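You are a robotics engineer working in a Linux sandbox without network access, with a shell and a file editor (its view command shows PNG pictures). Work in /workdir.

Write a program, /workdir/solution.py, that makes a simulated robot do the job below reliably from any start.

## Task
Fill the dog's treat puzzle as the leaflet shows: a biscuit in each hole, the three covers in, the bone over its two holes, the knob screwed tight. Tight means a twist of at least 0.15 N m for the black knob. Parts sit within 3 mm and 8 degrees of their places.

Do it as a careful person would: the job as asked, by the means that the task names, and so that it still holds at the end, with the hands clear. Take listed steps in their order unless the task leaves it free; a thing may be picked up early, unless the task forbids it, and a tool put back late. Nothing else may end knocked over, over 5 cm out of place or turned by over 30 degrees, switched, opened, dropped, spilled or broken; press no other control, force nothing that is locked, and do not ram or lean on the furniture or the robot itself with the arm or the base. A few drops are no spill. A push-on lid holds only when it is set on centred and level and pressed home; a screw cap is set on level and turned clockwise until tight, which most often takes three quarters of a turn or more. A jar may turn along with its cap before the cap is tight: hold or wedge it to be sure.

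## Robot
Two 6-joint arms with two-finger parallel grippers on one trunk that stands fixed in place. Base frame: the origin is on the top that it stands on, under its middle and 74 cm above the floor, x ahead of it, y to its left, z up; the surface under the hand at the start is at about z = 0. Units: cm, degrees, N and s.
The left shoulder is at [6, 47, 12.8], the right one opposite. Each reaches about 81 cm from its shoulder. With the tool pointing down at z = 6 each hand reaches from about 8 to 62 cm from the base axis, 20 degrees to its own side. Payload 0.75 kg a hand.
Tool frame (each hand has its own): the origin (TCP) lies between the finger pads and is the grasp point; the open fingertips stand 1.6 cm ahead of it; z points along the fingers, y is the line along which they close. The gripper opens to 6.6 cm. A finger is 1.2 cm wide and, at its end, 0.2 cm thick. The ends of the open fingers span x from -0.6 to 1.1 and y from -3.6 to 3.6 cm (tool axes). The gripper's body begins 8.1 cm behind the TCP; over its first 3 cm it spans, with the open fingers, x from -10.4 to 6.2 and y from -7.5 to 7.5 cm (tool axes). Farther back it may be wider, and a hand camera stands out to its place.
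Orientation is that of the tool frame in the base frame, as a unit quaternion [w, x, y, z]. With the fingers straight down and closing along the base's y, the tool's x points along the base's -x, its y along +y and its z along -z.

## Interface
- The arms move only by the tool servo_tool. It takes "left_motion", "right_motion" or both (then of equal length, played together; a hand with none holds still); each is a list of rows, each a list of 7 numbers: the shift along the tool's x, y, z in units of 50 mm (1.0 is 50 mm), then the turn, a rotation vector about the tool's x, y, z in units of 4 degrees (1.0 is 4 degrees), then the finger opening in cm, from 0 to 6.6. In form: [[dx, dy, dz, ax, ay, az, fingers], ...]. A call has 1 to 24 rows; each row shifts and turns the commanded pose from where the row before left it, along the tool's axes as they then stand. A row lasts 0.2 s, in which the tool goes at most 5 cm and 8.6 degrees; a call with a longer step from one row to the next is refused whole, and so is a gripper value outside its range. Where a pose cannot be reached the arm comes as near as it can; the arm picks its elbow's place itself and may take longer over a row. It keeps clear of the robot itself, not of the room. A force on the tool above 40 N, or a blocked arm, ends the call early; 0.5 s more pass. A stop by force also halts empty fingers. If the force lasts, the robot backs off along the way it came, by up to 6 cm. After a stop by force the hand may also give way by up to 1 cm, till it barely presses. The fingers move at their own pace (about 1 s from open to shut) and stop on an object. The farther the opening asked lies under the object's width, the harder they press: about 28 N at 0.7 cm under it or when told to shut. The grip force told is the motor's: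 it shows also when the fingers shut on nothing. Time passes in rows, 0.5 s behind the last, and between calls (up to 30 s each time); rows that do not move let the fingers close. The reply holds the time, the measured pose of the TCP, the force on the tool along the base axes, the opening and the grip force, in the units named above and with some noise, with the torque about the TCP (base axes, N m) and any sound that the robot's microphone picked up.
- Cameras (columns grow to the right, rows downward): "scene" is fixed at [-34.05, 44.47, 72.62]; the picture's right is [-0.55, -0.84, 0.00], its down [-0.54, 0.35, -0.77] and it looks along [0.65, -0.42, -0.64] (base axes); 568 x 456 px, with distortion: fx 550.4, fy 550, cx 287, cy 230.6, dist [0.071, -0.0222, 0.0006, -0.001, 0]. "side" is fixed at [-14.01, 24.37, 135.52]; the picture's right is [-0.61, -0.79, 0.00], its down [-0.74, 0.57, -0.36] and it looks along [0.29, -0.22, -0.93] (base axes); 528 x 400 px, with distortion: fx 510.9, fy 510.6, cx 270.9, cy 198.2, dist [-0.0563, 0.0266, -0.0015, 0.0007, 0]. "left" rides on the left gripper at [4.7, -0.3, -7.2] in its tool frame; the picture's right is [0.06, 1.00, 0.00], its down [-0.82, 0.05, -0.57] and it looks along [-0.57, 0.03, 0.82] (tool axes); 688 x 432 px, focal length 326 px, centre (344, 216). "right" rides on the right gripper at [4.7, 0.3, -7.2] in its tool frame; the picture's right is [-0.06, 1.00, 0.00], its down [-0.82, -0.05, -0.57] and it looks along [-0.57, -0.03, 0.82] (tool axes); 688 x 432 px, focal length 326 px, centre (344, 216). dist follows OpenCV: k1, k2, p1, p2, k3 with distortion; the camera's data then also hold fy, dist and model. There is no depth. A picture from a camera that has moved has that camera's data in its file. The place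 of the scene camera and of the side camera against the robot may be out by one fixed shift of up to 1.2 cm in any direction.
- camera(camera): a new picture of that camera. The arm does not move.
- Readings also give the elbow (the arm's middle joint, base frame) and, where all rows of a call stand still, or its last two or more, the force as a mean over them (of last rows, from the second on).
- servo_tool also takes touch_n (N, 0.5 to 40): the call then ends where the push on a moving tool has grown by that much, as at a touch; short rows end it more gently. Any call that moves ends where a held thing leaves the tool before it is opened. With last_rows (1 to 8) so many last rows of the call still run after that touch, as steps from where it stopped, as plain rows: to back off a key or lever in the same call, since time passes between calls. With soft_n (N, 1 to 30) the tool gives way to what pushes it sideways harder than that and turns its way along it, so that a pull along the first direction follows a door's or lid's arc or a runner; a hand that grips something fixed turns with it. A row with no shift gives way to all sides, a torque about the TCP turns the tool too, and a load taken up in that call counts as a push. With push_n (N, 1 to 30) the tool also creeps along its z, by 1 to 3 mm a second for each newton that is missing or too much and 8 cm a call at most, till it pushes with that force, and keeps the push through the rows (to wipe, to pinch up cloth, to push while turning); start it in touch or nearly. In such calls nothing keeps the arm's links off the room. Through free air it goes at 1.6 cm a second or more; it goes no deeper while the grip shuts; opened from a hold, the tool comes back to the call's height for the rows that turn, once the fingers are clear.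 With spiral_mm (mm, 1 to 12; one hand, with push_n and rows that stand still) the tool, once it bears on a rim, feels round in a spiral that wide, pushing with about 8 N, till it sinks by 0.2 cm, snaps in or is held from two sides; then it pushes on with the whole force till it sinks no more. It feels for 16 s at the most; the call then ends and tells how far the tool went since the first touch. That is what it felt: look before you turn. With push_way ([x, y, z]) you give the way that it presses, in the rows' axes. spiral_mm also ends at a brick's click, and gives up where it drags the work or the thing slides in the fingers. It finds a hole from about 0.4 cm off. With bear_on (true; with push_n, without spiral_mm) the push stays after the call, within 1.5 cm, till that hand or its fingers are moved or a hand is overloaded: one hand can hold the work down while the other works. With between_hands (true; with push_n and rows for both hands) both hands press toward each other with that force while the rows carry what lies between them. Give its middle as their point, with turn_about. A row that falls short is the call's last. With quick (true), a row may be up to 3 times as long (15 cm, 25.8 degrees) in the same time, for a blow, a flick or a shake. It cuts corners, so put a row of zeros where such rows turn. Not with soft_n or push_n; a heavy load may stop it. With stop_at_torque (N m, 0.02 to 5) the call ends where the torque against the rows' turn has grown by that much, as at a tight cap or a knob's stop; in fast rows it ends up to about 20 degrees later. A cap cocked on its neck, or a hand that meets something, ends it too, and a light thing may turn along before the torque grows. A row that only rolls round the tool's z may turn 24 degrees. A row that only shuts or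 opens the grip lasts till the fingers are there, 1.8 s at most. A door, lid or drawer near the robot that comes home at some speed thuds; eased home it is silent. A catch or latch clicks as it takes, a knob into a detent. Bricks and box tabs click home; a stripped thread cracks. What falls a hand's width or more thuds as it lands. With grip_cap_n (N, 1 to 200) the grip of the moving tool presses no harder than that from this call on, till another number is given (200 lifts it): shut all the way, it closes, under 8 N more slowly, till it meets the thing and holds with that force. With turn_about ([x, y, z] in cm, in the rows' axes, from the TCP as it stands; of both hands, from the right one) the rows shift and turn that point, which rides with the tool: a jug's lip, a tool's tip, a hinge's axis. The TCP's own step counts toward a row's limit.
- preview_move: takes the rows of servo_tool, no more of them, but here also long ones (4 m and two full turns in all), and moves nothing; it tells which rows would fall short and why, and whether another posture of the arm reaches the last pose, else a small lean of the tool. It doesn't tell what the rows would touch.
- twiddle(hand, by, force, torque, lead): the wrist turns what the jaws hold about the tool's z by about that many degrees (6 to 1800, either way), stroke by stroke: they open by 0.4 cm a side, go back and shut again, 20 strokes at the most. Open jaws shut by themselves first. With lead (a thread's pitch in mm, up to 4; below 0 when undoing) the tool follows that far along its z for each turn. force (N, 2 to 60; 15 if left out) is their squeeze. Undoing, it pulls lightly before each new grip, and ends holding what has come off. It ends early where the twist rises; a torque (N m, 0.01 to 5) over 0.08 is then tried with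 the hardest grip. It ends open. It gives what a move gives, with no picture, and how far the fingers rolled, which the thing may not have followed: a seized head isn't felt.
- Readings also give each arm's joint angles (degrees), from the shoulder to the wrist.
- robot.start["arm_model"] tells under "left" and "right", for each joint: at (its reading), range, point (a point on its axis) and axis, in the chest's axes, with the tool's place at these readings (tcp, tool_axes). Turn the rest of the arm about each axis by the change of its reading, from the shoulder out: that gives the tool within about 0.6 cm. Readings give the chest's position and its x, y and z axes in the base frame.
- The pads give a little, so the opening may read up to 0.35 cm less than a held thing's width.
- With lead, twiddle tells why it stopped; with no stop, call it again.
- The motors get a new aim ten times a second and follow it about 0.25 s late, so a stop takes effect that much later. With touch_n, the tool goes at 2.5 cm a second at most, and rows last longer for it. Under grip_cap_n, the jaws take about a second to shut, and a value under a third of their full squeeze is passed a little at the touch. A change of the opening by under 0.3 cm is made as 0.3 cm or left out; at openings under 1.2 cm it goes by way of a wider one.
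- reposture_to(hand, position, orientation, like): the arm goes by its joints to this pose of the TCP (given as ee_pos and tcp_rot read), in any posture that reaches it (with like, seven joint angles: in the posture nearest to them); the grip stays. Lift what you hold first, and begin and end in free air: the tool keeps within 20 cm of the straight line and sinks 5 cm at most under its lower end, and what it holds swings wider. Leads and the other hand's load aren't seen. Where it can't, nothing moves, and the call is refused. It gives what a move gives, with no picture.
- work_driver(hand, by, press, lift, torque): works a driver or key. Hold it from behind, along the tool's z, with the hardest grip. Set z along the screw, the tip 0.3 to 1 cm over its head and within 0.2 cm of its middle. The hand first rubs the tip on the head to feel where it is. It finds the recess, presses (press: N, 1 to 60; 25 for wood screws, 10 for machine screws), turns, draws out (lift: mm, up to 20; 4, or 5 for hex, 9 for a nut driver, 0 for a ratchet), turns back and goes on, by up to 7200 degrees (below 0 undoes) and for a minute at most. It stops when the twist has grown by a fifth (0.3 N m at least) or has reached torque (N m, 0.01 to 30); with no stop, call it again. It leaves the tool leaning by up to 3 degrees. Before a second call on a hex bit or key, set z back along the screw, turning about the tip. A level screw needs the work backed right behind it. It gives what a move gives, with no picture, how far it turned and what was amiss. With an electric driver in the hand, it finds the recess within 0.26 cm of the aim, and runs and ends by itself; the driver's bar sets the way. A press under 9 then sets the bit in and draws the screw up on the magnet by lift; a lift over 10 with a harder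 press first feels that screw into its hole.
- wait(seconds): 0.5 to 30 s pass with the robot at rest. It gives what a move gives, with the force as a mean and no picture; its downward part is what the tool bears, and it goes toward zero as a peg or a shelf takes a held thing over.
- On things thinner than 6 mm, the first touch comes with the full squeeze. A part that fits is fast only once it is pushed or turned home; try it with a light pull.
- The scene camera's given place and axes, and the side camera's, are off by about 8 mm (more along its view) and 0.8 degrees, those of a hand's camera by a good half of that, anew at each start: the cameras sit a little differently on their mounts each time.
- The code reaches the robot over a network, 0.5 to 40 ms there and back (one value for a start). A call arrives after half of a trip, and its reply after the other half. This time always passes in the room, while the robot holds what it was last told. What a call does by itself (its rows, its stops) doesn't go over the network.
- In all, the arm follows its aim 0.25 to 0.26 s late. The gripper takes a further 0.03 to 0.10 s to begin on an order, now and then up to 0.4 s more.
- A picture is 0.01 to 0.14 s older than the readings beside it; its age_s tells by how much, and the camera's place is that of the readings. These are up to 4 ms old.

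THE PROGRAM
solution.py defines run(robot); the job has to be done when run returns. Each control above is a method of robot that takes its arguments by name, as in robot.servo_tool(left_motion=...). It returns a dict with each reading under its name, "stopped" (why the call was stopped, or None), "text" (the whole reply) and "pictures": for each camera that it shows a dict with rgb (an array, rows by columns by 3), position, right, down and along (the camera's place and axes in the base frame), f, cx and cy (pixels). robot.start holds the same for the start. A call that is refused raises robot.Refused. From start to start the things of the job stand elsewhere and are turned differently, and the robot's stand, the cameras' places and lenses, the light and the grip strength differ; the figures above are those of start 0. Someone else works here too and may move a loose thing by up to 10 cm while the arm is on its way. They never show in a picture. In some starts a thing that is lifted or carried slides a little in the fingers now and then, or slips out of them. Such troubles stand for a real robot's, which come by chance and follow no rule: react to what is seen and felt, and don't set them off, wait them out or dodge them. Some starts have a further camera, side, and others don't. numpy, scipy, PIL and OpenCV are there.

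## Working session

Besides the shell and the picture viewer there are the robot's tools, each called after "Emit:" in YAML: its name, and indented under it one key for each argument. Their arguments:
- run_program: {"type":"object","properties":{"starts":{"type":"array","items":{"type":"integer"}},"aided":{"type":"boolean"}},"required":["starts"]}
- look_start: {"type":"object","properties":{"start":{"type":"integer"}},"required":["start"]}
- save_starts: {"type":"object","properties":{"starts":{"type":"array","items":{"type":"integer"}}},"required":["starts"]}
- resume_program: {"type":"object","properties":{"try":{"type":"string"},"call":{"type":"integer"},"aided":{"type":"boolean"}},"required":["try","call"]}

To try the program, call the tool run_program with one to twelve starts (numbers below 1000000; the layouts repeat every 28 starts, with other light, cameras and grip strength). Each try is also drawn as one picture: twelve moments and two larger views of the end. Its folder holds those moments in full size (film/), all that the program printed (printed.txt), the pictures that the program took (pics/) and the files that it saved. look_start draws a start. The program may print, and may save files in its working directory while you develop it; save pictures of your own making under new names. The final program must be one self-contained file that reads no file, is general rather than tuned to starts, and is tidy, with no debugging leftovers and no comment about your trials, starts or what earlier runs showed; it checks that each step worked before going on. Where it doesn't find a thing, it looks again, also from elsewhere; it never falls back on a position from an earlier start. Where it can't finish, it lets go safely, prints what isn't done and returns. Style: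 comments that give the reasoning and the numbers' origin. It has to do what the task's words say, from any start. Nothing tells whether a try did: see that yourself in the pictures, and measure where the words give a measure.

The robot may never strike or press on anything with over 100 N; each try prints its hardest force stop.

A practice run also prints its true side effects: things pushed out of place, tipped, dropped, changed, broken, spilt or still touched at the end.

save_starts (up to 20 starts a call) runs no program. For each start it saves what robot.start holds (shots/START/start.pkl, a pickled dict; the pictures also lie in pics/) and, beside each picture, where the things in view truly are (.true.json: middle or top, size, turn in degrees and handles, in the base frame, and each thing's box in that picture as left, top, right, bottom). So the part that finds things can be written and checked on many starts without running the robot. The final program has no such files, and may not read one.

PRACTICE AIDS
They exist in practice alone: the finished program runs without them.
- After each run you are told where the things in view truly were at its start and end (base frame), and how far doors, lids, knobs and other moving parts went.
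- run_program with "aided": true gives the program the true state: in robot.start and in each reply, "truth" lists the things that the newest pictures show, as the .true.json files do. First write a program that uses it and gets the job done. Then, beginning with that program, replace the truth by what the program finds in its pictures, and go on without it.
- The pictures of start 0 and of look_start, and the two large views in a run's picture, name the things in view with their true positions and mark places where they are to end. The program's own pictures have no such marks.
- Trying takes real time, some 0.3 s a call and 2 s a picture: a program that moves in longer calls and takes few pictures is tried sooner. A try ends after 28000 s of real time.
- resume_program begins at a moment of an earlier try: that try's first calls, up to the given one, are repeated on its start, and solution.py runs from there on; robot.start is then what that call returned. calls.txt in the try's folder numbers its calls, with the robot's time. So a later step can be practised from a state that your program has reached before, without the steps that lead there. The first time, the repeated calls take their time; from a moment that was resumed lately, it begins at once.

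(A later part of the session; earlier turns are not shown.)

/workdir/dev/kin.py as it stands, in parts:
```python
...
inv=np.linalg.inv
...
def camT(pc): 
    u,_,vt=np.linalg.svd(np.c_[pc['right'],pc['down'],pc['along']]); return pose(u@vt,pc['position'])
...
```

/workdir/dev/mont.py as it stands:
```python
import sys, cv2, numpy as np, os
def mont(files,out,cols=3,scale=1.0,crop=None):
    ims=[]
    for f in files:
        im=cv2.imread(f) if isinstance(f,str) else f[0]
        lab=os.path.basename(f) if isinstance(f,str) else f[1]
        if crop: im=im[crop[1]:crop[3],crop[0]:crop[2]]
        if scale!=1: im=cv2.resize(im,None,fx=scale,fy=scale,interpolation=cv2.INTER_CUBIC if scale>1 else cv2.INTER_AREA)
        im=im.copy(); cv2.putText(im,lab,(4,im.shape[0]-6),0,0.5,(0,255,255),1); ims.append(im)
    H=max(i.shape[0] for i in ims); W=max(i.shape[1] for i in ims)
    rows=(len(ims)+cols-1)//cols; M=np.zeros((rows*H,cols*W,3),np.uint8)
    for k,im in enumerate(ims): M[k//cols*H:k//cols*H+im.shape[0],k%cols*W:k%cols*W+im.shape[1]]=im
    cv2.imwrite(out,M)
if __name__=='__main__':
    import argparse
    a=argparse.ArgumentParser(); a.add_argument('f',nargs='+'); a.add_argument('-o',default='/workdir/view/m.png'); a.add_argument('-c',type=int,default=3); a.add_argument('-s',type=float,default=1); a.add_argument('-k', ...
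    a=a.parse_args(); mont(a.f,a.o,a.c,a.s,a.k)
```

View /workdir/view/m1.png

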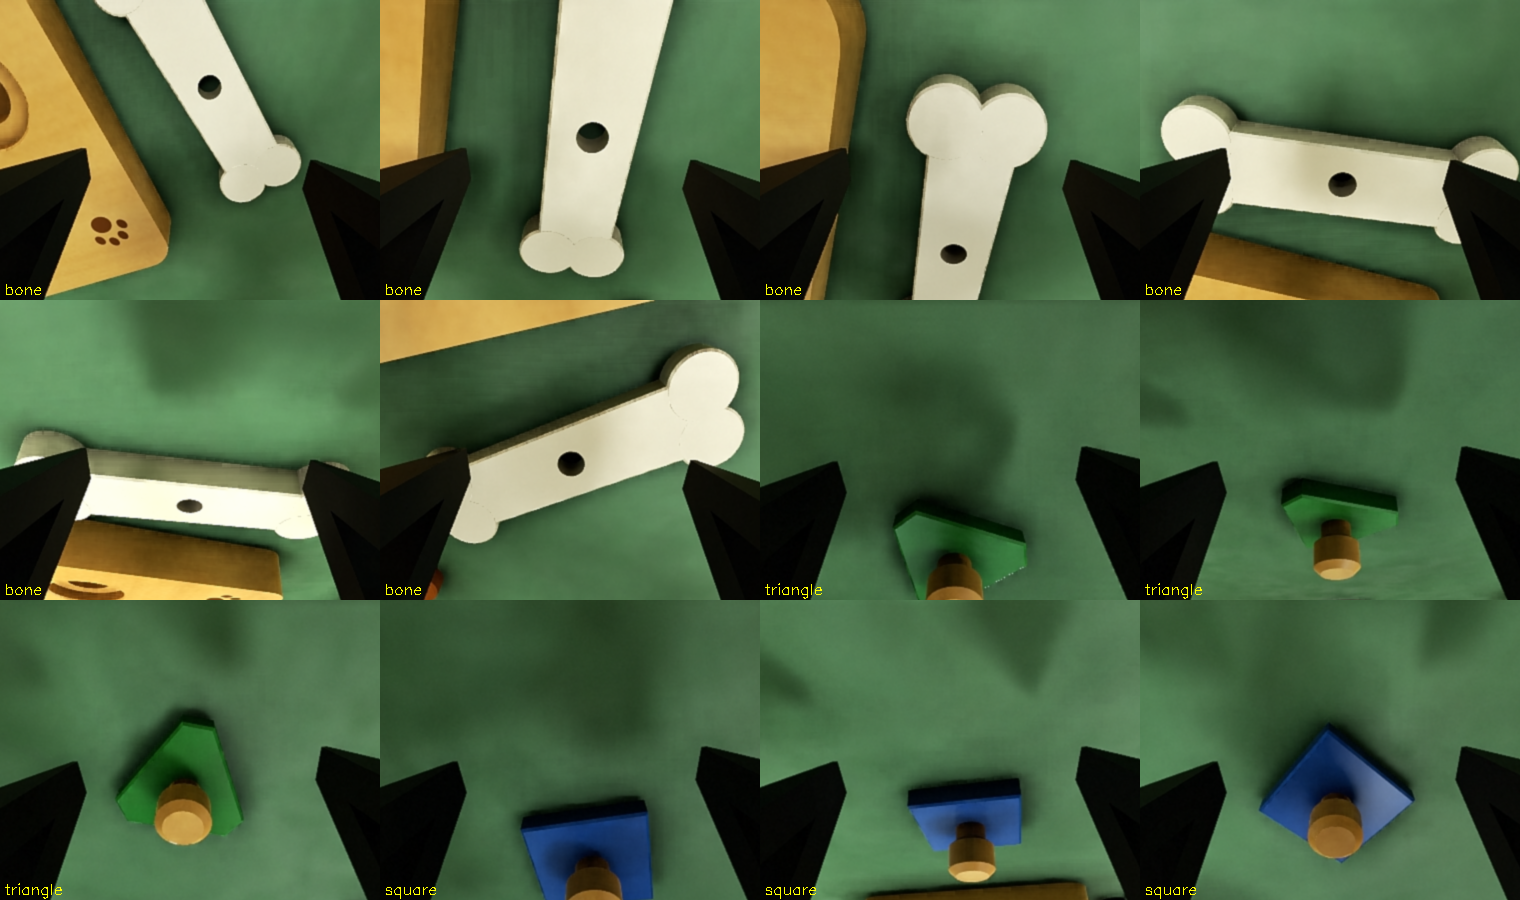

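```bash
mkdir -p /workdir/dev/src; cd /workdir/dev/src; cat > 10_geometry.py <<'E'
import cv2
import numpy as np
from numpy.linalg import inv, norm
from scipy.spatial.transform import Rotation

# ---------------------------------------------------------------------------
# Rigid motions. Lengths are in cm and angles in degrees throughout.
# ---------------------------------------------------------------------------

UP = np.array([0.0, 0.0, 1.0])


def rot_x(angle):
    c, s = np.cos(np.radians(angle)), np.sin(np.radians(angle))
    return np.array([[1, 0, 0], [0, c, -s], [0, s, c]])


def rot_y(angle):
    c, s = np.cos(np.radians(angle)), np.sin(np.radians(angle))
    return np.array([[c, 0, s], [0, 1, 0], [-s, 0, c]])


def rot_z(angle):
    c, s = np.cos(np.radians(angle)), np.sin(np.radians(angle))
    return np.array([[c, -s, 0], [s, c, 0], [0, 0, 1]])


def rot_from_vector(vector):
    return cv2.Rodrigues(np.radians(np.asarray(vector, float)))[0]


def vector_from_rot(rot):
    return np.degrees(Rotation.from_matrix(rot).as_rotvec())


def pose(rot=np.eye(3), place=(0, 0, 0)):
    result = np.eye(4)
    result[:3, :3], result[:3, 3] = rot, place
    return result


def upright(x, y, z=0.0, yaw=0.0):
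    return pose(rot_z(yaw), (x, y, z))


def moved(frame, shift):
    """The pose shifted along the base axes."""
    return pose(frame[:3, :3], frame[:3, 3] + shift)


def carry(frame, points):
    return np.asarray(points) @ frame[:3, :3].T + frame[:3, 3]


def nudged(frame, step):
    """The pose after a step (shift, rotation vector) in its own axes."""
    return frame @ pose(rot_from_vector(step[3:]), step[:3])


def step_between(first, second):
    change = inv(first) @ second
    return np.r_[change[:3, 3], vector_from_rot(change[:3, :3])]


def yaw_of(frame):
    return np.degrees(np.arctan2(frame[1, 0] - frame[0, 1], frame[0, 0] + frame[1, 1]))


def lean_of(frame):
    return np.degrees(np.arccos(np.clip(frame[2, 2], -1, 1)))


def wrap(angle, period=360.0):
    return (angle + period / 2) % period - period / 2


def apart(first, second):
    """Distance of two poses, seen from above."""
    return norm(first[:2, 3] - second[:2, 3])


def ramp(value, low, high):
    return np.clip((value - low) / (high - low), 0, 1)


def unit(vectors):
    return vectors / (norm(vectors, axis=-1, keepdims=True) + 1e-12)


# ---------------------------------------------------------------------------
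# The arms. Link lengths and joint ranges are those of robot.start["arm_model"].
# ---------------------------------------------------------------------------

SHOULDER = {"left": np.array([6.0, 47.0, 12.8]), "right": np.array([6.0, -47.0, 12.8])}
UPPER_ARM = np.array([5.95, 0.0, 30.0])
FOREARM = 30.0
WRIST_TO_TCP = 19.97
JOINT_LOW = np.array([-175.0, -104.0, 2.0, -175.0, -105.0, -175.0])
JOINT_HIGH = np.array([175.0, 70.0, 178.0, 175.0, 126.0, 175.0])


def arm_chain(side, q):
    """Elbow, wrist and tool pose at the joint angles q."""
    upper = rot_z(q[0]) @ rot_y(q[1])
    fore = upper @ rot_y(q[2])
    tool = fore @ rot_z(q[3]) @ rot_y(q[4]) @ rot_z(q[5])
    elbow = SHOULDER[side] + upper @ UPPER_ARM
    wrist = elbow + FOREARM * fore[:, 2]
    return elbow, wrist, pose(tool, wrist + WRIST_TO_TCP * tool[:, 2])


def forward(side, q):
    return arm_chain(side, q)[2]


def backward(side, tool):
    """Joint angles (elbow up) for a tool pose, or None where it is out of reach."""
    wrist = tool[:3, 3] - WRIST_TO_TCP * tool[:3, 2] - SHOULDER[side]
    upper, crank = norm(UPPER_ARM), np.arctan2(UPPER_ARM[0], UPPER_ARM[2])
    cosine = (wrist @ wrist - upper**2 - FOREARM**2) / (2 * upper * FOREARM)
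    if abs(cosine) > 1:
        return None
    bend = np.arccos(cosine)
    pitch = np.arctan2(norm(wrist[:2]), wrist[2])
    pitch -= np.arctan2(FOREARM * np.sin(bend), upper + FOREARM * cosine)
    q = np.degrees([np.arctan2(wrist[1], wrist[0]), pitch - crank, bend + crank])
    rest = (rot_z(q[0]) @ rot_y(q[1] + q[2])).T @ tool[:3, :3]
    hand = [np.arctan2(rest[1, 2], rest[0, 2]), np.arccos(np.clip(rest[2, 2], -1, 1)),
            np.arctan2(rest[2, 1], -rest[2, 0])]
    return np.r_[q, np.degrees(hand)]


def hand_pose(place, yaw, tilt=0.0):
    """Fingers down and closing level; tilt swings them forward, towards the heading yaw."""
    return pose(rot_z(yaw) @ rot_y(180 - tilt), place)


def heading(side, place):
    """The yaw at which the hand faces away from its shoulder."""
    away = np.asarray(place)[:2] - SHOULDER[side][:2]
    return np.degrees(np.arctan2(away[1], away[0]))
E
cat > 20_shapes.py <<'E'
# ---------------------------------------------------------------------------
# Shapes of the things, as the edges that a camera sees of them. The sizes were
# measured in close-up pictures. A part's origin is the middle of its underside.
# ---------------------------------------------------------------------------


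def circle(radius, centre=(0, 0), count=36):
    turn = np.linspace(0, 2 * np.pi, count, endpoint=False)
    return np.c_[np.cos(turn), np.sin(turn)] * radius + centre


def rectangle(half_x, half_y):
    return np.array([[1, 1], [-1, 1], [-1, -1], [1, -1]]) * (half_x, half_y)


def blunt_triangle(to_side, to_corner):
    """Equilateral with cut corners, one of which points along +y."""
    half = (2 * to_side - to_corner) / np.sqrt(3)
    corner = np.array([[half, to_corner], [-half, to_corner]])
    return np.vstack([corner @ rot_z(turn)[:2, :2].T for turn in (0, 120, 240)])


def along_loop(loop, count):
    """Evenly spread points of an anticlockwise loop, and the outward normals there."""
    sides = np.roll(loop, -1, 0) - loop
    starts = np.r_[0, np.cumsum(norm(sides, axis=1))]
    way = (np.arange(count) + 0.5) / count * starts[-1]
    side = np.searchsorted(starts, way) - 1
    along = unit(sides)[side]
    return loop[side] + along * (way - starts[side])[:, None], along[:, ::-1] * (1, -1)


def at_height(flat, height):
    return np.c_[flat, np.full(len(flat), height)]


class Shape:
    """Convex solids, and points on their edges and on marks on their faces.

    Each point knows the two faces that meet there. Where just one of them faces
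    the camera it lies on the outline, at which the solid's colour ends. Where
    both do it lies on a crease, which shows as a step in shading.
    """

    def __init__(self):
        self.solids, self.colours, self.samples = [], [], {}

    def _add(self, colour, point, along, out, faces, crease=False, mark=False):
        if colour not in self.colours:
            self.colours.append(colour)
        count = len(point)
        new = dict(point=point, along=along, out=out,
                   first=np.broadcast_to(faces[0], (count, 3)),
                   second=np.broadcast_to(faces[1], (count, 3)),
                   colour=np.full(count, self.colours.index(colour)),
                   crease=np.full(count, crease), mark=np.full(count, mark),
                   solid=np.full(count, len(self.solids) - 1))
        self.samples = {key: np.concatenate([self.samples.get(key, value[:0]), value])
                        for key, value in new.items()}

    def solid(self, colour, loop, profile, count, creases=()):
        """A prism on the loop; profile lists (inset, height) from the bottom up."""
        sides = unit(np.roll(loop, -1, 0) - loop)[:, ::-1] * (1, -1)
        before = np.roll(sides, 1, 0)
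        mitre = (sides + before) / (1 + (sides * before).sum(1))[:, None]
        rings = [at_height(loop - inset * mitre, height) for inset, height in profile]
        slopes = unit(np.diff(np.array(profile, float), axis=0))[:, ::-1]
        slopes = np.vstack([(0, -1), slopes, (0, 1)])

        def face(outward, level):
            return at_height(outward * slopes[level, 0], slopes[level, 1])

        normals = np.vstack([face(sides, level) for level in range(len(slopes))])
        limits = (normals * np.vstack(rings[:1] + rings)).sum(1)
        self.solids.append((normals, limits, np.vstack(rings)))
        if colour is None:
            return self
        for level, ring in enumerate(rings):
            flat, outward = along_loop(ring[:, :2], count)
            faces = face(outward, level), face(outward, level + 1)
            self._add(colour, at_height(flat, ring[0, 2]), at_height(outward[:, ::-1] * (-1, 1), 0),
                      faces[0] + faces[1], faces, crease=level in creases)
        for level in range(1, len(rings)):
            rise = rings[level] - rings[level - 1]
            faces = face(sides, level), face(before, level)
            for share in (0.25, 0.5, 0.75) if rise[0, 2] > 0.7 else ():
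                self._add(colour, rings[level - 1] + share * rise, unit(rise), faces[0] + faces[1], faces)
        return self

    def mark(self, loop, height, count, cone=0.0):
        """A dark patch or hole on an upper face; with a cone it shows from steeply above only."""
        flat, outward = along_loop(loop, count)
        faces = at_height(outward * cone, 1), at_height(-outward * cone, 1)
        self._add("dark", at_height(flat, height), at_height(outward[:, ::-1] * (-1, 1), 0),
                  at_height(outward, 0), faces, mark=True)
        return self

    def corners(self):
        return np.vstack([solid[2] for solid in self.solids])

    def seen_from(self, eye):
        """The samples that show from the eye, which is given in the shape's frame."""
        samples = self.samples
        rays = eye - samples["point"]
        first, second = ((rays * samples[key]).sum(1) > 0 for key in ("first", "second"))
        shows = np.where(first & second, samples["crease"] | samples["mark"],
                         (first != second) & ~samples["mark"])
        for number, (normals, limits, _) in enumerate(self.solids):
            index = np.flatnonzero(shows & (samples["solid"] != number) & ~samples["mark"])
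            # A ray is inside a convex solid between its last entry and its first exit;
            # 0.05 cm of margin also drops points that merely touch another solid.
            depth = limits + 0.05 - samples["point"][index] @ normals.T
            rate = rays[index] @ normals.T
            cross = depth / np.where(abs(rate) < 1e-9, 1e-9, rate)
            enter = np.where(rate < -1e-9, cross, 0).max(1, initial=0)
            leave = np.where(rate >= -1e-9, cross, 1).min(1, initial=1)
            shows[index[enter < leave]] = False
        seen = {key: samples[key][shows] for key in ("point", "along", "out", "colour", "mark")}
        seen["crease"] = (first & second & samples["crease"])[shows]
        return seen
E
cat > 30_vision.py <<'E'
# ---------------------------------------------------------------------------
# Pictures, and fitting a shape's pose to the edges in one.
# ---------------------------------------------------------------------------


def colour_maps(rgb):
    """For each material how much each pixel looks like it, from 0 to 1.

    The logs of red and of blue over green hardly change with light and shade.
    Typical (red, blue): table (-0.3, -0.5), wood (0.2, -0.8), biscuit (0.7, -1.2),
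    covers (1.8, -0.6), (-0.7, 0.6) and (-1.0, -1.2), bone and knob (0, -0.1).
    """
    log = np.log(rgb + 8)
    red, blue, bright = log[..., 0] - log[..., 1], log[..., 2] - log[..., 1], rgb.max(2)
    warm = ramp(-blue, 0.25, 0.45)
    grey = ramp(blue, -0.45, -0.28) * ramp(-abs(red), -0.25, -0.12)
    return {
        "dark": -1.2 * np.log(rgb[..., :2].mean(2) + 15),
        "table": ramp(-red, 0.05, 0.18) * ramp(-blue, 0.05, 0.2),
        "wood": ramp(red, -0.15, 0.12) * warm * ramp(-red, -1.1, -0.7),
        "biscuit": ramp(red, 0.1, 0.5) * warm * ramp(-red, -1.5, -1.1),
        "red": ramp(red + 0.6 * blue, 0.15, 0.6),
        "blue": ramp(blue - 0.5 * red, 0.1, 0.55),
        "green": ramp(-red - 0.25 * blue, 0.5, 0.9) * ramp(-blue, 0.3, 0.6),
        "white": grey * ramp(bright, 70, 150),
        "black": np.maximum(ramp(-bright, -50, -25), grey * ramp(-bright, -130, -80)),
    }


def pick_pixels(image, pixels):
    pixels = pixels.astype(np.float32)
    return cv2.remap(image, pixels[..., 0], pixels[..., 1], cv2.INTER_LINEAR, borderValue=0)


class View:
    """A picture of a hand camera. `free` is 1 where nothing is known to be in the way."""

    def __init__(self, picture, camera):
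        rgb = cv2.GaussianBlur(picture["rgb"].astype(np.float32), (0, 0), 0.7)
        self.maps = colour_maps(rgb)
        self.shade = np.sqrt(rgb + 2)  # evens out the contrast of dark and of light things
        self.camera = camera
        self.focal = picture["f"]
        self.centre = np.array([picture["cx"], picture["cy"]]) - 0.5
        self.free = np.ones(rgb.shape[:2], np.float32)

    def pixels(self, points):
        """Pixels of points that are given in the camera's frame."""
        return points[..., :2] / np.maximum(points[..., 2:], 0.3) * self.focal + self.centre

    def project(self, points):
        return self.pixels(carry(inv(self.camera), points))

    def on_plane(self, pixels, height):
        rays = at_height((pixels - self.centre) / self.focal, 1) @ self.camera[:3, :3].T
        eye = self.camera[:3, 3]
        return eye + rays * ((height - eye[2]) / np.minimum(rays[:, 2:], -1e-3))

    def hiding(self, solids, margin=2):
        """The same view with the convex solids (corners in the base frame) masked out."""
        other = copy.copy(self)
        other.free = self.free.copy()
        for corners in solids:
            local = carry(inv(self.camera), corners)
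            if local[:, 2].max() > 0.3:
                outline = cv2.convexHull(np.round(self.pixels(local)).astype(np.int32))
                cv2.fillConvexPoly(other.free, outline, 0)
                cv2.polylines(other.free, [outline], True, 0, 2 * margin + 1)
        return other


def project_edges(view, shape, placed):
    """The shape's visible edge points, with their pixels and outward normals in the picture."""
    relative = inv(view.camera) @ placed
    edges = shape.seen_from(inv(relative)[:3, 3])
    local = carry(relative, edges["point"])
    pixel = view.pixels(local)
    along = unit(view.pixels(local + 0.01 * edges["along"] @ relative[:3, :3].T) - pixel)
    out = view.pixels(local + 0.01 * edges["out"] @ relative[:3, :3].T) - pixel
    normal = along[:, ::-1] * (1, -1)
    edges.update(pixel=pixel, normal=normal * np.where((normal * out).sum(1) < 0, -1, 1)[:, None])
    in_view = (local[:, 2] > 1) & (abs(pixel - view.centre) < view.centre - 2).all(1)
    return {key: value[in_view] for key, value in edges.items()}


def edge_strength(view, shape, edges, offsets):
    """Along each normal, at offsets half a pixel apart: how much it looks like that edge."""
    offsets = offsets[0] + 0.5 * np.arange(-3, len(offsets) + 3)
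    line = edges["pixel"][:, None] + offsets[:, None] * edges["normal"][:, None]
    aside = (edges["normal"][:, ::-1] * (1, -1))[:, None]
    lines = np.concatenate([line - aside, line, line + aside])

    def profile(image):
        values = pick_pixels(image, lines)
        return values.reshape(3, len(line), *values.shape[1:]).mean(0)

    colour = np.choose(edges["colour"][:, None], [profile(view.maps[name]) for name in shape.colours])
    shade, free = profile(view.shade), pick_pixels(view.free, line) > 0.99
    slope = norm(shade[:, 4:-2] - shade[:, 2:-4], axis=2)
    inside, outside = colour[:, :-6], colour[:, 6:]
    step = ramp(slope, 0.1, 0.8)
    strength = np.where(edges["crease"][:, None], step * np.minimum(inside, outside) + np.maximum(inside - outside, 0),
                        inside - outside)
    free = free[:, :-6] & free[:, 6:]
    return np.clip(strength, 0, 1) * free, slope, free


def find_edges(view, shape, placed, reach):
    """Looks for each edge point within reach (pixels) of where it is expected."""
    edges = project_edges(view, shape, placed)
    if len(edges["pixel"]) < 8:
        return None
    offsets = np.arange(-reach - 2, reach + 2.1, 0.5)
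    strength, slope, free = edge_strength(view, shape, edges, offsets)
    rows = np.arange(len(slope))
    best = 4 + np.argmax((strength * np.exp(-0.6 * (offsets / reach) ** 2))[:, 4:-4], 1)
    # Colour tells which edge it is, but the steepest shading tells best just where.
    window = best[:, None] + np.arange(-3, 4)
    peak = window[rows, np.argmax(slope[rows[:, None], window], 1)]
    before, top, after = (slope[rows, peak + k] for k in (-1, 0, 1))
    fine = np.clip(0.5 * (before - after) / np.minimum(before - 2 * top + after, -1e-6), -0.5, 0.5)
    edges["found"] = edges["pixel"] + (offsets[peak] + 0.5 * fine)[:, None] * edges["normal"]
    edges["hit"] = strength[rows, best] > 0.2
    return {key: value[free[:, len(offsets) // 2]] for key, value in edges.items()}


class Fit:
    """A pose, the share and number of edge points that agree, and the information matrix."""

    def __init__(self, placed, score=0.0, count=0, information=None):
        self.pose, self.score, self.count, self.information = placed, score, count, information


def fit_shape(view, shape, expected, spread, start=None, reaches=(6, 4, 2, 2), axes=None):
    """Robust least squares on the edges. spread: how far (shift, turn) the pose may be from the
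    expected one, in its own axes or in the given ones."""
    into_axes = np.eye(6) if axes is None else np.kron(np.eye(2), axes.T @ expected[:3, :3])
    prior = into_axes.T @ np.diag(1 / np.square(spread)) @ into_axes
    placed = expected if start is None else start
    for reach in reaches:
        edges = find_edges(view, shape, placed, reach)
        if edges is None or edges["hit"].sum() < 8:
            return Fit(placed)
        point, normal, found = (edges[key][edges["hit"]] for key in ("point", "normal", "found"))
        for width in np.maximum(reach * np.array([0.8, 0.5, 0.35]), 0.9):
            relative = inv(view.camera) @ placed
            local = carry(relative, point)
            miss = ((found - view.pixels(local)) * normal).sum(1)
            pull = np.c_[normal, -(normal * local[:, :2]).sum(1) / local[:, 2]] * view.focal / local[:, 2:]
            pull = pull @ relative[:3, :3]
            rate = np.c_[pull, np.radians(np.cross(point, pull))]
            # Neighbouring points err alike, so each counts as if it were good to 1.5 pixels.
            weight = 1 / (1 + (miss / width) ** 2) ** 2 / 1.5**2
            information = rate.T @ (rate * weight[:, None])
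            wanted = rate.T @ (weight * miss) - prior @ step_between(expected, placed)
            placed = nudged(placed, np.linalg.solve(information + prior, wanted))
    count = int((abs(miss) < 1.2).sum())
    return Fit(placed, count / len(edges["hit"]), count, information)


def match_poses(view, shape, poses, radius):
    """Slides the outline of each pose over the picture by up to radius (cm); best ones first."""
    ranked = []
    for placed in poses:
        edges = project_edges(view, shape, placed)
        outline = ~edges["crease"] & ~edges["mark"]
        if outline.sum() < 8:
            continue
        keep = np.flatnonzero(outline)[:: 1 + outline.sum() // 60]
        pixel, normal, colour = (edges[key][keep] for key in ("pixel", "normal", "colour"))
        depth = carry(inv(view.camera), placed[:3, 3])[2]
        steps = np.linspace(-radius, radius, 2 * int(np.ceil(radius / max(0.13, 2 * depth / view.focal))) + 1)
        shifts = np.stack(np.meshgrid(steps, steps), -1).reshape(-1, 2)
        total = np.zeros(len(shifts))
        for number in np.unique(colour):
            at = pixel[colour == number] + shifts[:, None] * view.focal / depth
            gap = max(2.0, 0.12 * view.focal / depth) * normal[colour == number]
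            image = view.maps[shape.colours[number]]
            drop = pick_pixels(image, at - gap) - pick_pixels(image, at + gap)
            total += (drop * pick_pixels(view.free, at)).sum(1)
        shift = view.camera[:3, :2] @ shifts[np.argmax(total)]
        ranked.append((total.max() / len(keep), moved(placed, shift)))
    return [placed for _, placed in sorted(ranked, key=lambda entry: -entry[0])]
E
sed -i '1i import copy\n' 10_geometry.py
cd ..; cat > load.py <<'E'
import glob,sys,types
def load(upto='99'):
    m=types.ModuleType('S'); sys.modules['S']=m
    for f in sorted(glob.glob('/workdir/dev/src/*.py')):
        if f.split('/')[-1][:2]<=upto: exec(compile(open(f).read(),f,'exec'),m.__dict__)
    return m
E
cat > dbg.py <<'E'
import numpy as np,cv2,sys
S=sys.modules['S']
np.set_printoptions(precision=2,suppress=True,linewidth=220)
def img(view,gamma=.8): return (255*np.clip((view.shade**2-2)/255,0,1)**gamma)[...,::-1].astype(np.uint8).copy()
def draw(view,items,box=None,scale=1,gamma=.8):
    im=img(view,gamma); im[(view.free<.5)&(np.indices(im.shape[:2]).sum(0)%8==0)]=(90,60,60); o=np.zeros(2)
    if box:
        c=np.round(view.project(S.carry(items[0][1],items[0][0].corners().mean(0)))); c=np.clip(c,box,np.array(im.shape[1::-1])-box).astype(int); o=c-box; im=im[o[1]:o[1]+2*box,o[0]:o[0]+2*box]
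    im=cv2.resize(im,None,fx=scale,fy=scale,interpolation=cv2.INTER_CUBIC)
    for sh,T in items:
        e=S.find_edges(view,sh,T,2)
        if e is None: continue
        r=((e['found']-e['pixel'])*e['normal']).sum(1)
        for p,h,x in zip(e['pixel'],e['hit'],r): cv2.circle(im,tuple(int(a) for a in np.round(((p-o+.5)*scale-.5)*8)),7,(255,255,0) if h and abs(x)<1.2 else (255,0,255),-1,cv2.LINE_AA,3)
    return im
E
cat > u5.py <<'E'
from load import load; S=load(); from S import *; from dbg import *
import pickle,time
from mont import mont
from scipy.optimize import least_squares
XS=pickle.load(open('XS.pkl','rb'))
L=[e for e in pickle.load(open('/workdir/runs/006_start0/log.pkl','rb')) if e['kind']=='pic']
import kin
def mkview(e):
    h=e['h']; Xg,Xt,off=XS[0,h]; pc=e['o']['pictures'][h]
    q=backward(h,kin.camT(pc)@inv(Xg)); v=View(pc,forward(h,q+off)@Xt)
    d=((pc['rgb'].max(2))<48).astype(np.uint8); d=cv2.morphologyEx(d,cv2.MORPH_OPEN,np.ones((3,3))); n,lab,st,_=cv2.connectedComponentsWithStats(d)
    big=np.isin(lab,[i for i in range(1,n) if st[i,4]>12000]); v.free=1-cv2.dilate(big.astype(np.uint8),np.ones((7,7))).astype(np.float32); return v
def cover(col,loop,t,c,rn,zn,rh,ch,dh,h=3.4):
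    return Shape().solid(col,loop,[(0,0),(0,t)],48,(1,)).solid(None,circle(rn),[(0,t),(0,zn)],0).solid('wood',circle(rh),[(0,zn),(0,h-dh),(ch,h)],24,(1,2))
def bone(w,lx,ly,r,hr,h=1.6):
    s=Shape().solid('white',rectangle(lx,w),[(0,0),(0,h)],90,(1,))
    for x in (-1,1):
        for y in (-1,1): s.solid('white',circle(r,(x*lx,y*ly)),[(0,0),(0,h)],20,(1,))
    return s.mark(circle(hr),h,20)
M={'biscuit':([18,32,0],lambda c,d,cb:Shape().solid('biscuit',circle(1.2),[(cb,0),(0,cb),(0,1.5-d),(c,1.5)],32,(2,3)),[.15,.15,.1]),
 'round':([43.7,-20.1,0],lambda R,*a:cover('red',circle(R),*a),[2.6,.8,0,.6,1.9,1,.25,.25]),
 'square':([17.7,-19,-106],lambda R,*a:cover('blue',rectangle(R,R),*a),[2.4,.8,0,.6,1.9,1,.25,.25]),
 'triangle':([27.4,-31.3,42],lambda a,b,*r:cover('green',blunt_triangle(a,b),*r),[2,2.95,.8,0,.6,1.9,1,.25,.25]),
 'bone':([31.6,25.9,176],bone,[1.8,6.4,1.2,1.5,.62,1.6]),
 'knob':([12.5,2.5,0],lambda R,a,d,c:Shape().solid(None,circle(1.2),[(0,0),(0,a)],0).solid('black',circle(R),[(0,a),(0,2.1-d),(c,2.1)],36,(1,2)),[1.58,.65,.3,.3])}
if __name__=='__main__':
  ims=[]
  for tag,(p,mk,x) in M.items():
    vs=[mkview(e) for e in L if e['tag']==tag]; x=np.array(x,float); x0=x.copy(); T0=upright(p[0],p[1],0,p[2]); sh=mk(*x); sp=[2,2,.1,.4,.4,20]; t=time.time()
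    Ts=[fit_shape(v,sh,T0,sp,start=match_poses(v,sh,[T0],1)[0]).pose for v in vs]; t=(time.time()-t)/len(vs)
    for it in range(6):
        sh=mk(*x); F=[fit_shape(v,sh,T0,sp,start=T,reaches=(3,2)) for v,T in zip(vs,Ts)]; Ts=[f.pose for f in F]
        E=[]
        for v,T in zip(vs,Ts):
            e=find_edges(v,sh,T,5 if it<3 else 3); idx=np.array([np.argmin(norm(sh.samples['point']-q,axis=1)) for q in e['point']]); E.append((idx[e['hit']],e['found'][e['hit']],e['normal'][e['hit']]))
        n=len(sh.samples['point'])
        def res(y):
            P=mk(*y[:len(x)]).samples['point']; 
            if len(P)!=n: P=sh.samples['point']
            d=y[len(x):].reshape(-1,6)
            return np.r_[np.concatenate([((f-v.project(carry(nudged(T,dd),P[i])))*nn).sum(1) for v,T,dd,(i,f,nn) in zip(vs,Ts,d,E)]),(y[:len(x)]-x0)*3,np.concatenate([step_between(T0,nudged(T,dd))/sp for T,dd in zip(Ts,d)])]
        o=least_squares(res,np.r_[x,np.zeros(6*len(vs))],loss='soft_l1',f_scale=.5,max_nfev=8); Ts=[nudged(T,d) for T,d in zip(Ts,o.x[len(x):].reshape(-1,6))]; x=o.x[:len(x)]
    print(tag,x,'t %.3f'%t,np.array([f.score for f in F])); print('   ',*[step_between(T0,T) for T in Ts[:3]])
    ims+=[(draw(v,[(mk(*x),T)],box=140 if tag=='bone' else 80,scale=1.75*(80/140 if tag=='bone' else 1)),tag) for v,T in list(zip(vs,Ts))[:4]]
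  mont(ims,'/workdir/view/m1.png',6)
E
time python u5.py
```

```text
biscuit [0.13 0.2  0.13] t 0.006 [0.9  0.89 0.86 0.82 0.87]
    [ 0.06  0.38 -0.18 -0.03  0.03 -1.6 ] [  0.06   0.37  -0.19  -0.04   0.03 -18.15] [ 0.04  0.36 -0.27  0.25  0.23  3.13]
round [2.62 0.81 0.   0.6  1.94 1.06 0.29 0.33] t 0.009 [0.82 0.86 0.95 0.92 0.91]
    [-0.06 -0.06 -0.35 -0.11 -0.25  4.29] [-0.05  0.03 -0.45  0.19 -0.36  2.07] [ 0.1   0.17 -0.38  0.28 -0.77 -1.27]
square [2.39 0.83 0.   0.6  1.93 1.05 0.28 0.35] t 0.008 [0.88 0.85 0.92 0.91 0.81 0.86]
    [ 0.    0.01 -0.15 -0.01  0.06 -0.09] [-0.03 -0.07 -0.26 -0.08  0.45 -0.18] [-0.22 -0.05 -0.24  0.03  0.85 -0.11]
triangle [2.02 2.98 0.83 0.   0.6  1.92 1.06 0.3  0.33] t 0.009 [0.96 0.92 0.89 0.87 0.9  0.89]
    [-0.03 -0.46 -0.38 -0.24 -0.11 -0.09] [ 0.05 -0.44 -0.42 -0.16 -0.34 -0.2 ] [ 0.25 -0.44 -0.38 -0.05 -0.79  0.31]
bone [1.78 6.29 1.17 1.49 0.63 1.39] t 0.013 [0.98 0.96 0.92 0.94 0.82 0.98]
    [-0.03 -0.42  0.06 -0.04 -0.18 -0.16] [ 0.03 -0.37 -0.06 -0.01 -0.34 -0.17] [ 0.13 -0.3   0.02  0.04 -0.14 -0.24]Traceback (most recent call last):
  File "/workdir/dev/u5.py", line 42, in <module>
    o=least_squares(res,np.r_[x,np.zeros(6*len(vs))],loss='soft_l1',f_scale=.5,max_nfev=8); Ts=[nudged(T,d) for T,d in zip(Ts,o.x[len(x):].reshape(-1,6))]; x=o.x[:len(x)]
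    return func(*args, **kwargs)
    vector_fun = VectorFunction(
        fun_wrapped,
    ...<6 lines>...
        workers=workers
    )
    self._update_fun()
    ~~~~~~~~~~~~~~~~^^
    self.f = self.fun_wrapped(xp_copy(self.x))
             ~~~~~~~~~~~~~~~~^^^^^^^^^^^^^^^^^
    return np.atleast_1d(self.fun(x))
                         ~~~~~~~~^^^
    return self.f(x, *self.args, **self.kwargs)
           ~~~~~~^^^^^^^^^^^^^^^^^^^^^^^^^^^^^^
  File "/workdir/dev/u5.py", line 41, in res
    return np.r_[np.concatenate([((f-v.project(carry(nudged(T,dd),P[i])))*nn).sum(1) for v,T,dd,(i,f,nn) in zip(vs,Ts,d,E)]),(y[:len(x)]-x0)*3,np.concatenate([step_between(T0,nudged(T,dd))/sp for T,dd in zip(Ts,d)])]
                                                                  ~^^^
IndexError: arrays used as indices must be of integer (or boolean) type

real	0m20.008s
user	0m32.616s
sys	0m0.323s
```

View /workdir/view/m1.png

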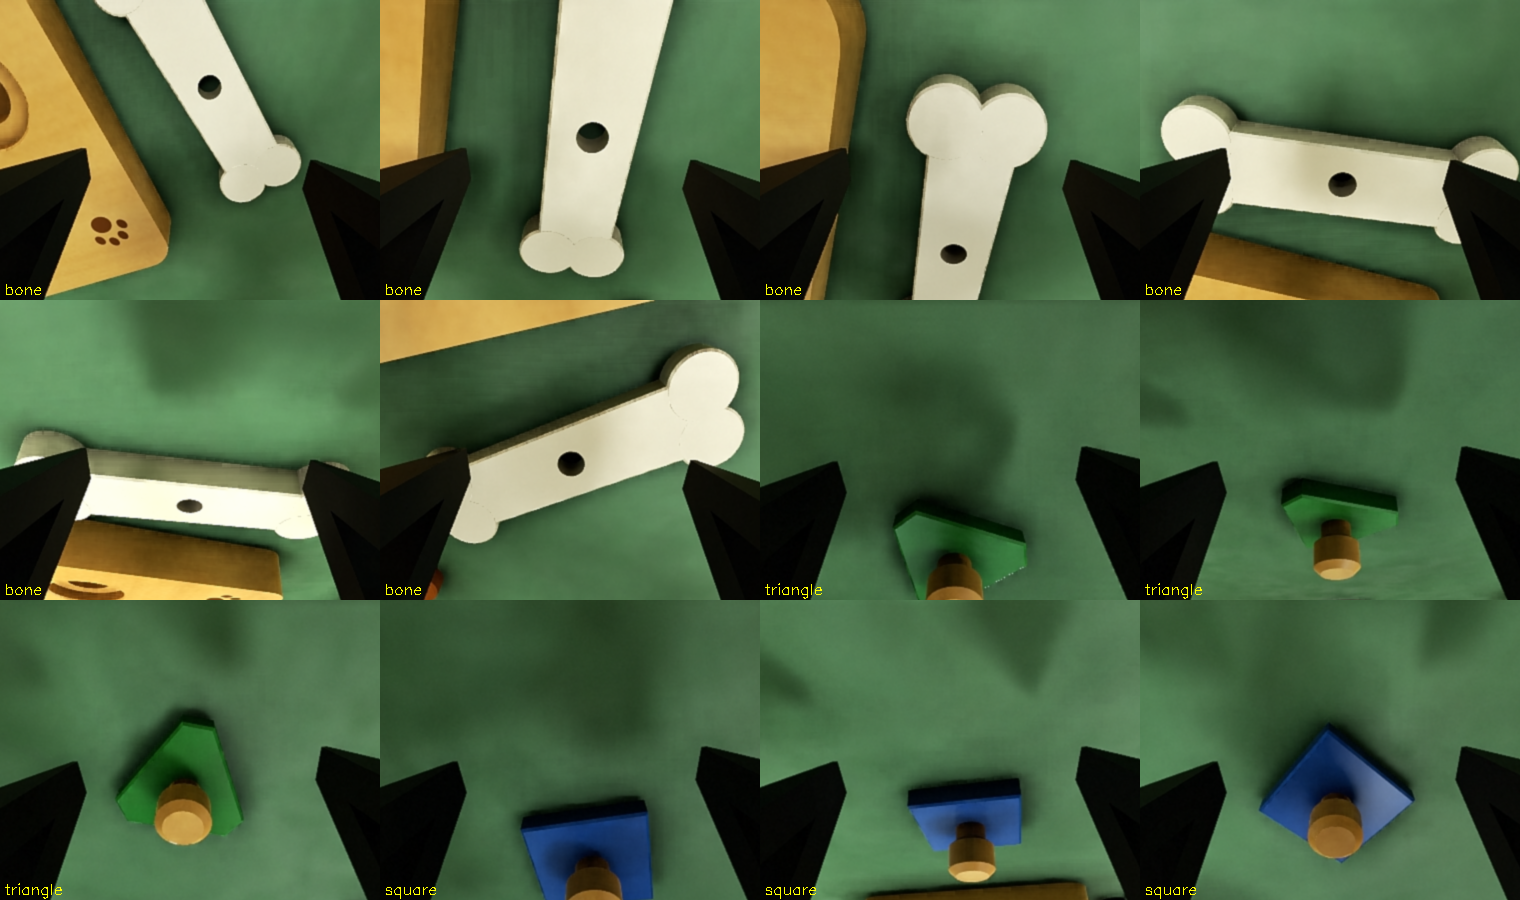

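```bash
cd /workdir/dev; cat > u6.py <<'E'
from u5 import *
ims=[]
for tag,(p,mk,x) in M.items():
    vs=[mkview(e) for e in L if e['tag']==tag]; x=np.array(x,float); x0=x.copy(); T0=upright(p[0],p[1],0,p[2]); sh=mk(*x); sp=[2,2,.4,.6,.6,20]
    if tag=='knob':
        for v in vs: v.free[:]=1
    Ts=[fit_shape(v,sh,T0,sp,start=match_poses(v,sh,[T0],1)[0]).pose for v in vs]; T0=Ts[0]
    for it in range(5):
        sh=mk(*x); F=[fit_shape(v,sh,T,[.03,.03,.03,.1,.1,.1],reaches=(3,2)) for v,T in zip(vs,Ts)]
        E=[]
        for v,T in zip(vs,Ts):
            e=find_edges(v,sh,T,4 if it<2 else 2); idx=np.array([np.argmin(norm(sh.samples['point']-q,axis=1)) for q in e['point']]); E.append((idx[e['hit']],e['found'][e['hit']],e['normal'][e['hit']]))
        def res(y):
            P=mk(*y[:len(x)]).samples['point']; d=y[len(x):].reshape(-1,6); D=np.array([step_between(T0,nudged(T,dd)) for T,dd in zip(Ts,d)])
            return np.r_[np.concatenate([((f-v.project(carry(nudged(T,dd),P[i])))*nn).sum(1) for v,T,dd,(i,f,nn) in zip(vs,Ts,d,E)]),(y[:len(x)]-x0)*3,((D-D.mean(0))/[.04,.04,.02,.1,.1,20 if tag in('round','biscuit','knob') else .2]).ravel(),D[:,3:].ravel()]
        o=least_squares(res,np.r_[x,np.zeros(6*len(vs))],loss='soft_l1',f_scale=.5,max_nfev=8); Ts=[nudged(T,d) for T,d in zip(Ts,o.x[len(x):].reshape(-1,6))]; x=o.x[:len(x)]
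    print(tag,x,np.array([f.score for f in F])); print('   ',*[T[:3,3]-[p[0],p[1],0] for T in Ts],lean_of(Ts[0]))
    ims+=[(draw(v,[(mk(*x),T)],box=140 if tag=='bone' else 80,scale=1.6*(80/140 if tag=='bone' else 1)),tag) for v,T in list(zip(vs,Ts))[:4]]
mont(ims,'/workdir/view/m1.png',6)
E
time OMP_NUM_THREADS=1 python u6.py
```

```text
biscuit [0.13 0.19 0.13] [0.9  0.87 0.96 0.92 0.91]
    [ 0.07  0.37 -0.24] [ 0.07  0.36 -0.23] [ 0.03  0.37 -0.25] [ 0.04  0.33 -0.24] [ 0.01  0.35 -0.24] 0.14478366395401032
round [2.62 0.82 0.   0.6  1.94 1.06 0.29 0.33] [0.88 0.93 0.94 0.92 0.89]
    [-0.05 -0.05 -0.39] [-0.06  0.02 -0.44] [ 0.07  0.16 -0.38] [-0.1  -0.01 -0.42] [-0.14  0.01 -0.45] 0.34133047225026275Traceback (most recent call last):
  File "/workdir/dev/u6.py", line 16, in <module>
    o=least_squares(res,np.r_[x,np.zeros(6*len(vs))],loss='soft_l1',f_scale=.5,max_nfev=8); Ts=[nudged(T,d) for T,d in zip(Ts,o.x[len(x):].reshape(-1,6))]; x=o.x[:len(x)]
    return func(*args, **kwargs)
    result = trf(vector_fun.fun, vector_fun.jac, x0, f0, J0, lb, ub, ftol, xtol,
                 gtol, max_nfev, x_scale, loss_function, tr_solver,
                 tr_options.copy(), verbose, callback=callback_wrapped)
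    return trf_no_bounds(
        fun, jac, x0, f0, J0, ftol, xtol, gtol, max_nfev, x_scale,
        loss_function, tr_solver, tr_options, verbose, callback=callback)
    f_new = fun(x_new)
    self._update_fun()
    ~~~~~~~~~~~~~~~~^^
    self.f = self.fun_wrapped(xp_copy(self.x))
             ~~~~~~~~~~~~~~~~^^^^^^^^^^^^^^^^^
    return np.atleast_1d(self.fun(x))
                         ~~~~~~~~^^^
    return self.f(x, *self.args, **self.kwargs)
           ~~~~~~^^^^^^^^^^^^^^^^^^^^^^^^^^^^^^
  File "/workdir/dev/u6.py", line 15, in res
    return np.r_[np.concatenate([((f-v.project(carry(nudged(T,dd),P[i])))*nn).sum(1) for v,T,dd,(i,f,nn) in zip(vs,Ts,d,E)]),(y[:len(x)]-x0)*3,((D-D.mean(0))/[.04,.04,.02,.1,.1,20 if tag in('round','biscuit','knob') else .2]).ravel(),D[:,3:].ravel()]
                                                                  ~^^^
IndexError: index 187 is out of bounds for axis 0 with size 180

real	0m4.753s
user	0m4.434s
sys	0m0.251s
```

View /workdir/view/m1.png

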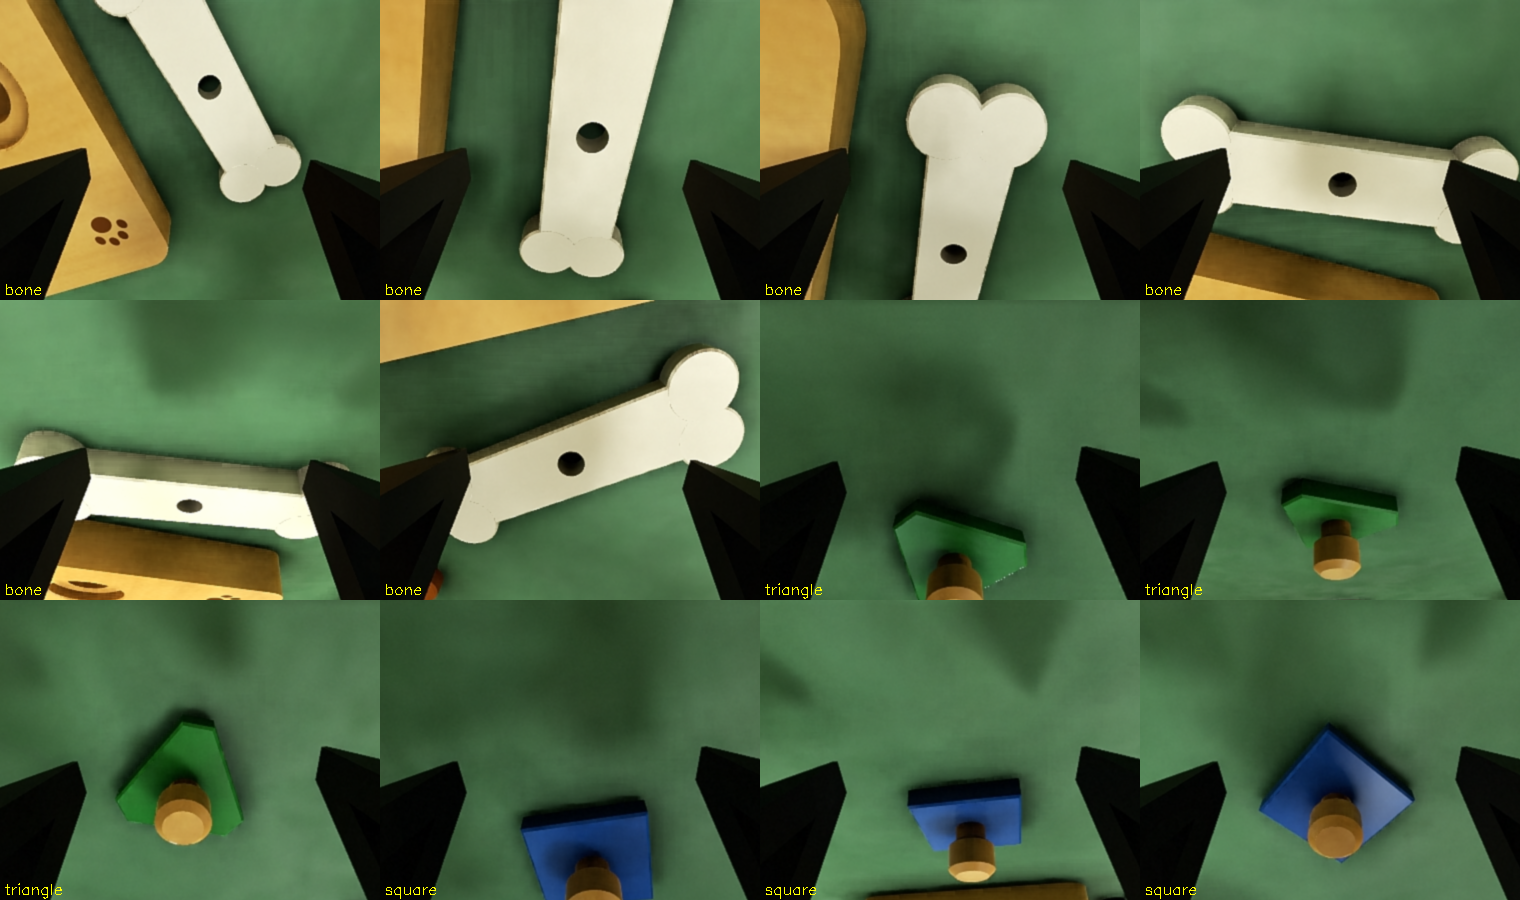

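```bash
cd /workdir/dev; sed -i 's/if rise\[0, 2\] > 0.7 else/if rise[0, 2] > 0.5 else/' src/20_shapes.py; time OMP_NUM_THREADS=1 python u6.py 2>&1 | tail -14
```

```text
    ~~~~~~~~~~~~~~~~^^
    self.f = self.fun_wrapped(xp_copy(self.x))
             ~~~~~~~~~~~~~~~~^^^^^^^^^^^^^^^^^
    return np.atleast_1d(self.fun(x))
                         ~~~~~~~~^^^
    return self.f(x, *self.args, **self.kwargs)
           ~~~~~~^^^^^^^^^^^^^^^^^^^^^^^^^^^^^^
  File "/workdir/dev/u6.py", line 15, in res
    return np.r_[np.concatenate([((f-v.project(carry(nudged(T,dd),P[i])))*nn).sum(1) for v,T,dd,(i,f,nn) in zip(vs,Ts,d,E)]),(y[:len(x)]-x0)*3,((D-D.mean(0))/[.04,.04,.02,.1,.1,20 if tag in('round','biscuit','knob') else .2]).ravel(),D[:,3:].ravel()]
                                                                  ~^^^
IndexError: index 361 is out of bounds for axis 0 with size 360
real	0m9.996s
user	0m9.767s
sys	0m0.223s
```

```bash
cd /workdir/dev; sed -i "s/sh=mk(\*x); F=/x[0]+=0; sh=mk(*x); F=/" u6.py; sed -i "s/lambda c,d,cb:Shape().solid('biscuit',circle(1.2)/lambda c,d,cb,R:Shape().solid('biscuit',circle(R)/; s/\[.15,.15,.1\])/[.15,.15,.1,1.2])/; s/def bone(w,lx,ly,r,hr,h=1.6)/def bone(w,lx,ly,r,hr,h=1.6)/" u5.py
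sed -i "s/P=mk(\*y\[:len(x)\]).samples\['point'\]; d=/P=mk(*y[:len(x)]).samples['point']; P=P if len(P)==len(sh.samples['point']) else sh.samples['point']; d=/" u6.py; time OMP_NUM_THREADS=1 python u6.py 2>&1 | tail -14
```

```text
biscuit [0.13 0.19 0.13 1.2 ] [0.9  0.87 0.96 0.92 0.91]
    [ 0.07  0.37 -0.22] [ 0.06  0.36 -0.22] [ 0.02  0.37 -0.24] [ 0.03  0.34 -0.23] [ 0.01  0.36 -0.23] 0.12892741544040004
round [2.62 0.82 0.   0.6  1.94 1.06 0.29 0.33] [0.88 0.93 0.94 0.92 0.89]
    [-0.05 -0.05 -0.39] [-0.06  0.02 -0.44] [ 0.07  0.16 -0.38] [-0.1  -0.01 -0.42] [-0.14  0.01 -0.45] 0.34133047225026275
square [ 2.41  0.83 -0.    0.6   1.95  1.06  0.3   0.33] [0.88 0.96 0.93 0.95 0.82 0.9 ]
    [ 0.03  0.04 -0.3 ] [-0.03  0.1  -0.32] [ 0.03  0.28 -0.29] [-0.05  0.05 -0.33] [ 0.08  0.06 -0.32] [ 0.   -0.01 -0.3 ] 0.27258228619170066
triangle [2.01 2.97 0.83 0.   0.6  1.95 1.06 0.3  0.33] [0.94 0.93 0.91 0.88 0.94 0.89]
    [ 0.28 -0.36 -0.39] [ 0.3  -0.31 -0.4 ] [ 0.45 -0.2  -0.38] [ 0.24 -0.38 -0.38] [ 0.33 -0.4  -0.39] [ 0.25 -0.43 -0.39] 0.21468772659818472
bone [1.81 6.38 1.19 1.51 0.64 1.41] [0.98 0.96 0.92 0.94 0.83 0.98]
    [ 0.11  0.38 -0.2 ] [ 0.06  0.38 -0.24] [ 0.04  0.31 -0.17] [ 0.07  0.33 -0.21] [ 0.    0.35 -0.2 ] [ 0.03  0.34 -0.21] 0.3491924496082816
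knob [1.59 0.67 0.32 0.29] [0.71 0.82 0.81 0.81]
    [-0.08  0.06 -0.17] [-0.11  0.05 -0.17] [-0.14  0.1  -0.17] [-0.21  0.11 -0.18] 0.19813038835239452
real	0m14.392s
user	0m14.115s
sys	0m0.230s
```

```bash
cd /workdir/dev; cat > u7.py <<'E'
from u5 import *
G=pickle.load(open('G.pkl','rb')); print({k:round(float(v),2) for k,v in G.items()})
D=[d for d in pickle.load(open('bfit1.pkl','rb')) if d['score']>.8]; print(D[0].keys())
ims=[]
for e in L:
    if e['tag'] in('bone','knob','square'):
        v=mkview(e); ims.append((img(v),e['tag']))
mont([ims[i] for i in (4,-2,-1,8)],'/workdir/view/m1.png',2)
E
python u7.py
```

```text
{'cr': 1.81, 'hx': 4.79, 'hy': 4.99, 'hr': 1.49, 'hz': 0.15, 'rx': -9.19, 'ry': -4.2, 'rr': 2.68, 'sx': -0.0, 'sy': -4.2, 'sh': 2.48, 'tx': 9.19, 'ty': -4.8, 'ta': 2.08, 'tb': 3.03, 'rz': 0.18, 'depth': 0.83, 'ir': 1.48, 'px': 11.0, 'py': 5.0, 'pw': 0.67, 'pl': 0.62, 't1x': 0.42, 't1y': 1.47, 't2x': 1.07, 't2y': 0.81, 'tw': 0.28, 'tl': 0.37, 'pa': 15.0, 'thick': 3.21, 'ec': 0.02, 'pa-1': 20.0, 'pa1': -20.0, 'px-1': -11.19, 'px1': 11.19, 'py-1': 4.95, 'py1': 4.95}
dict_keys(['s', 'h', 'Tc', 'H', 'score', 'B', 'cam', 'M', 'C', 'tag', 'Mprev'])
```

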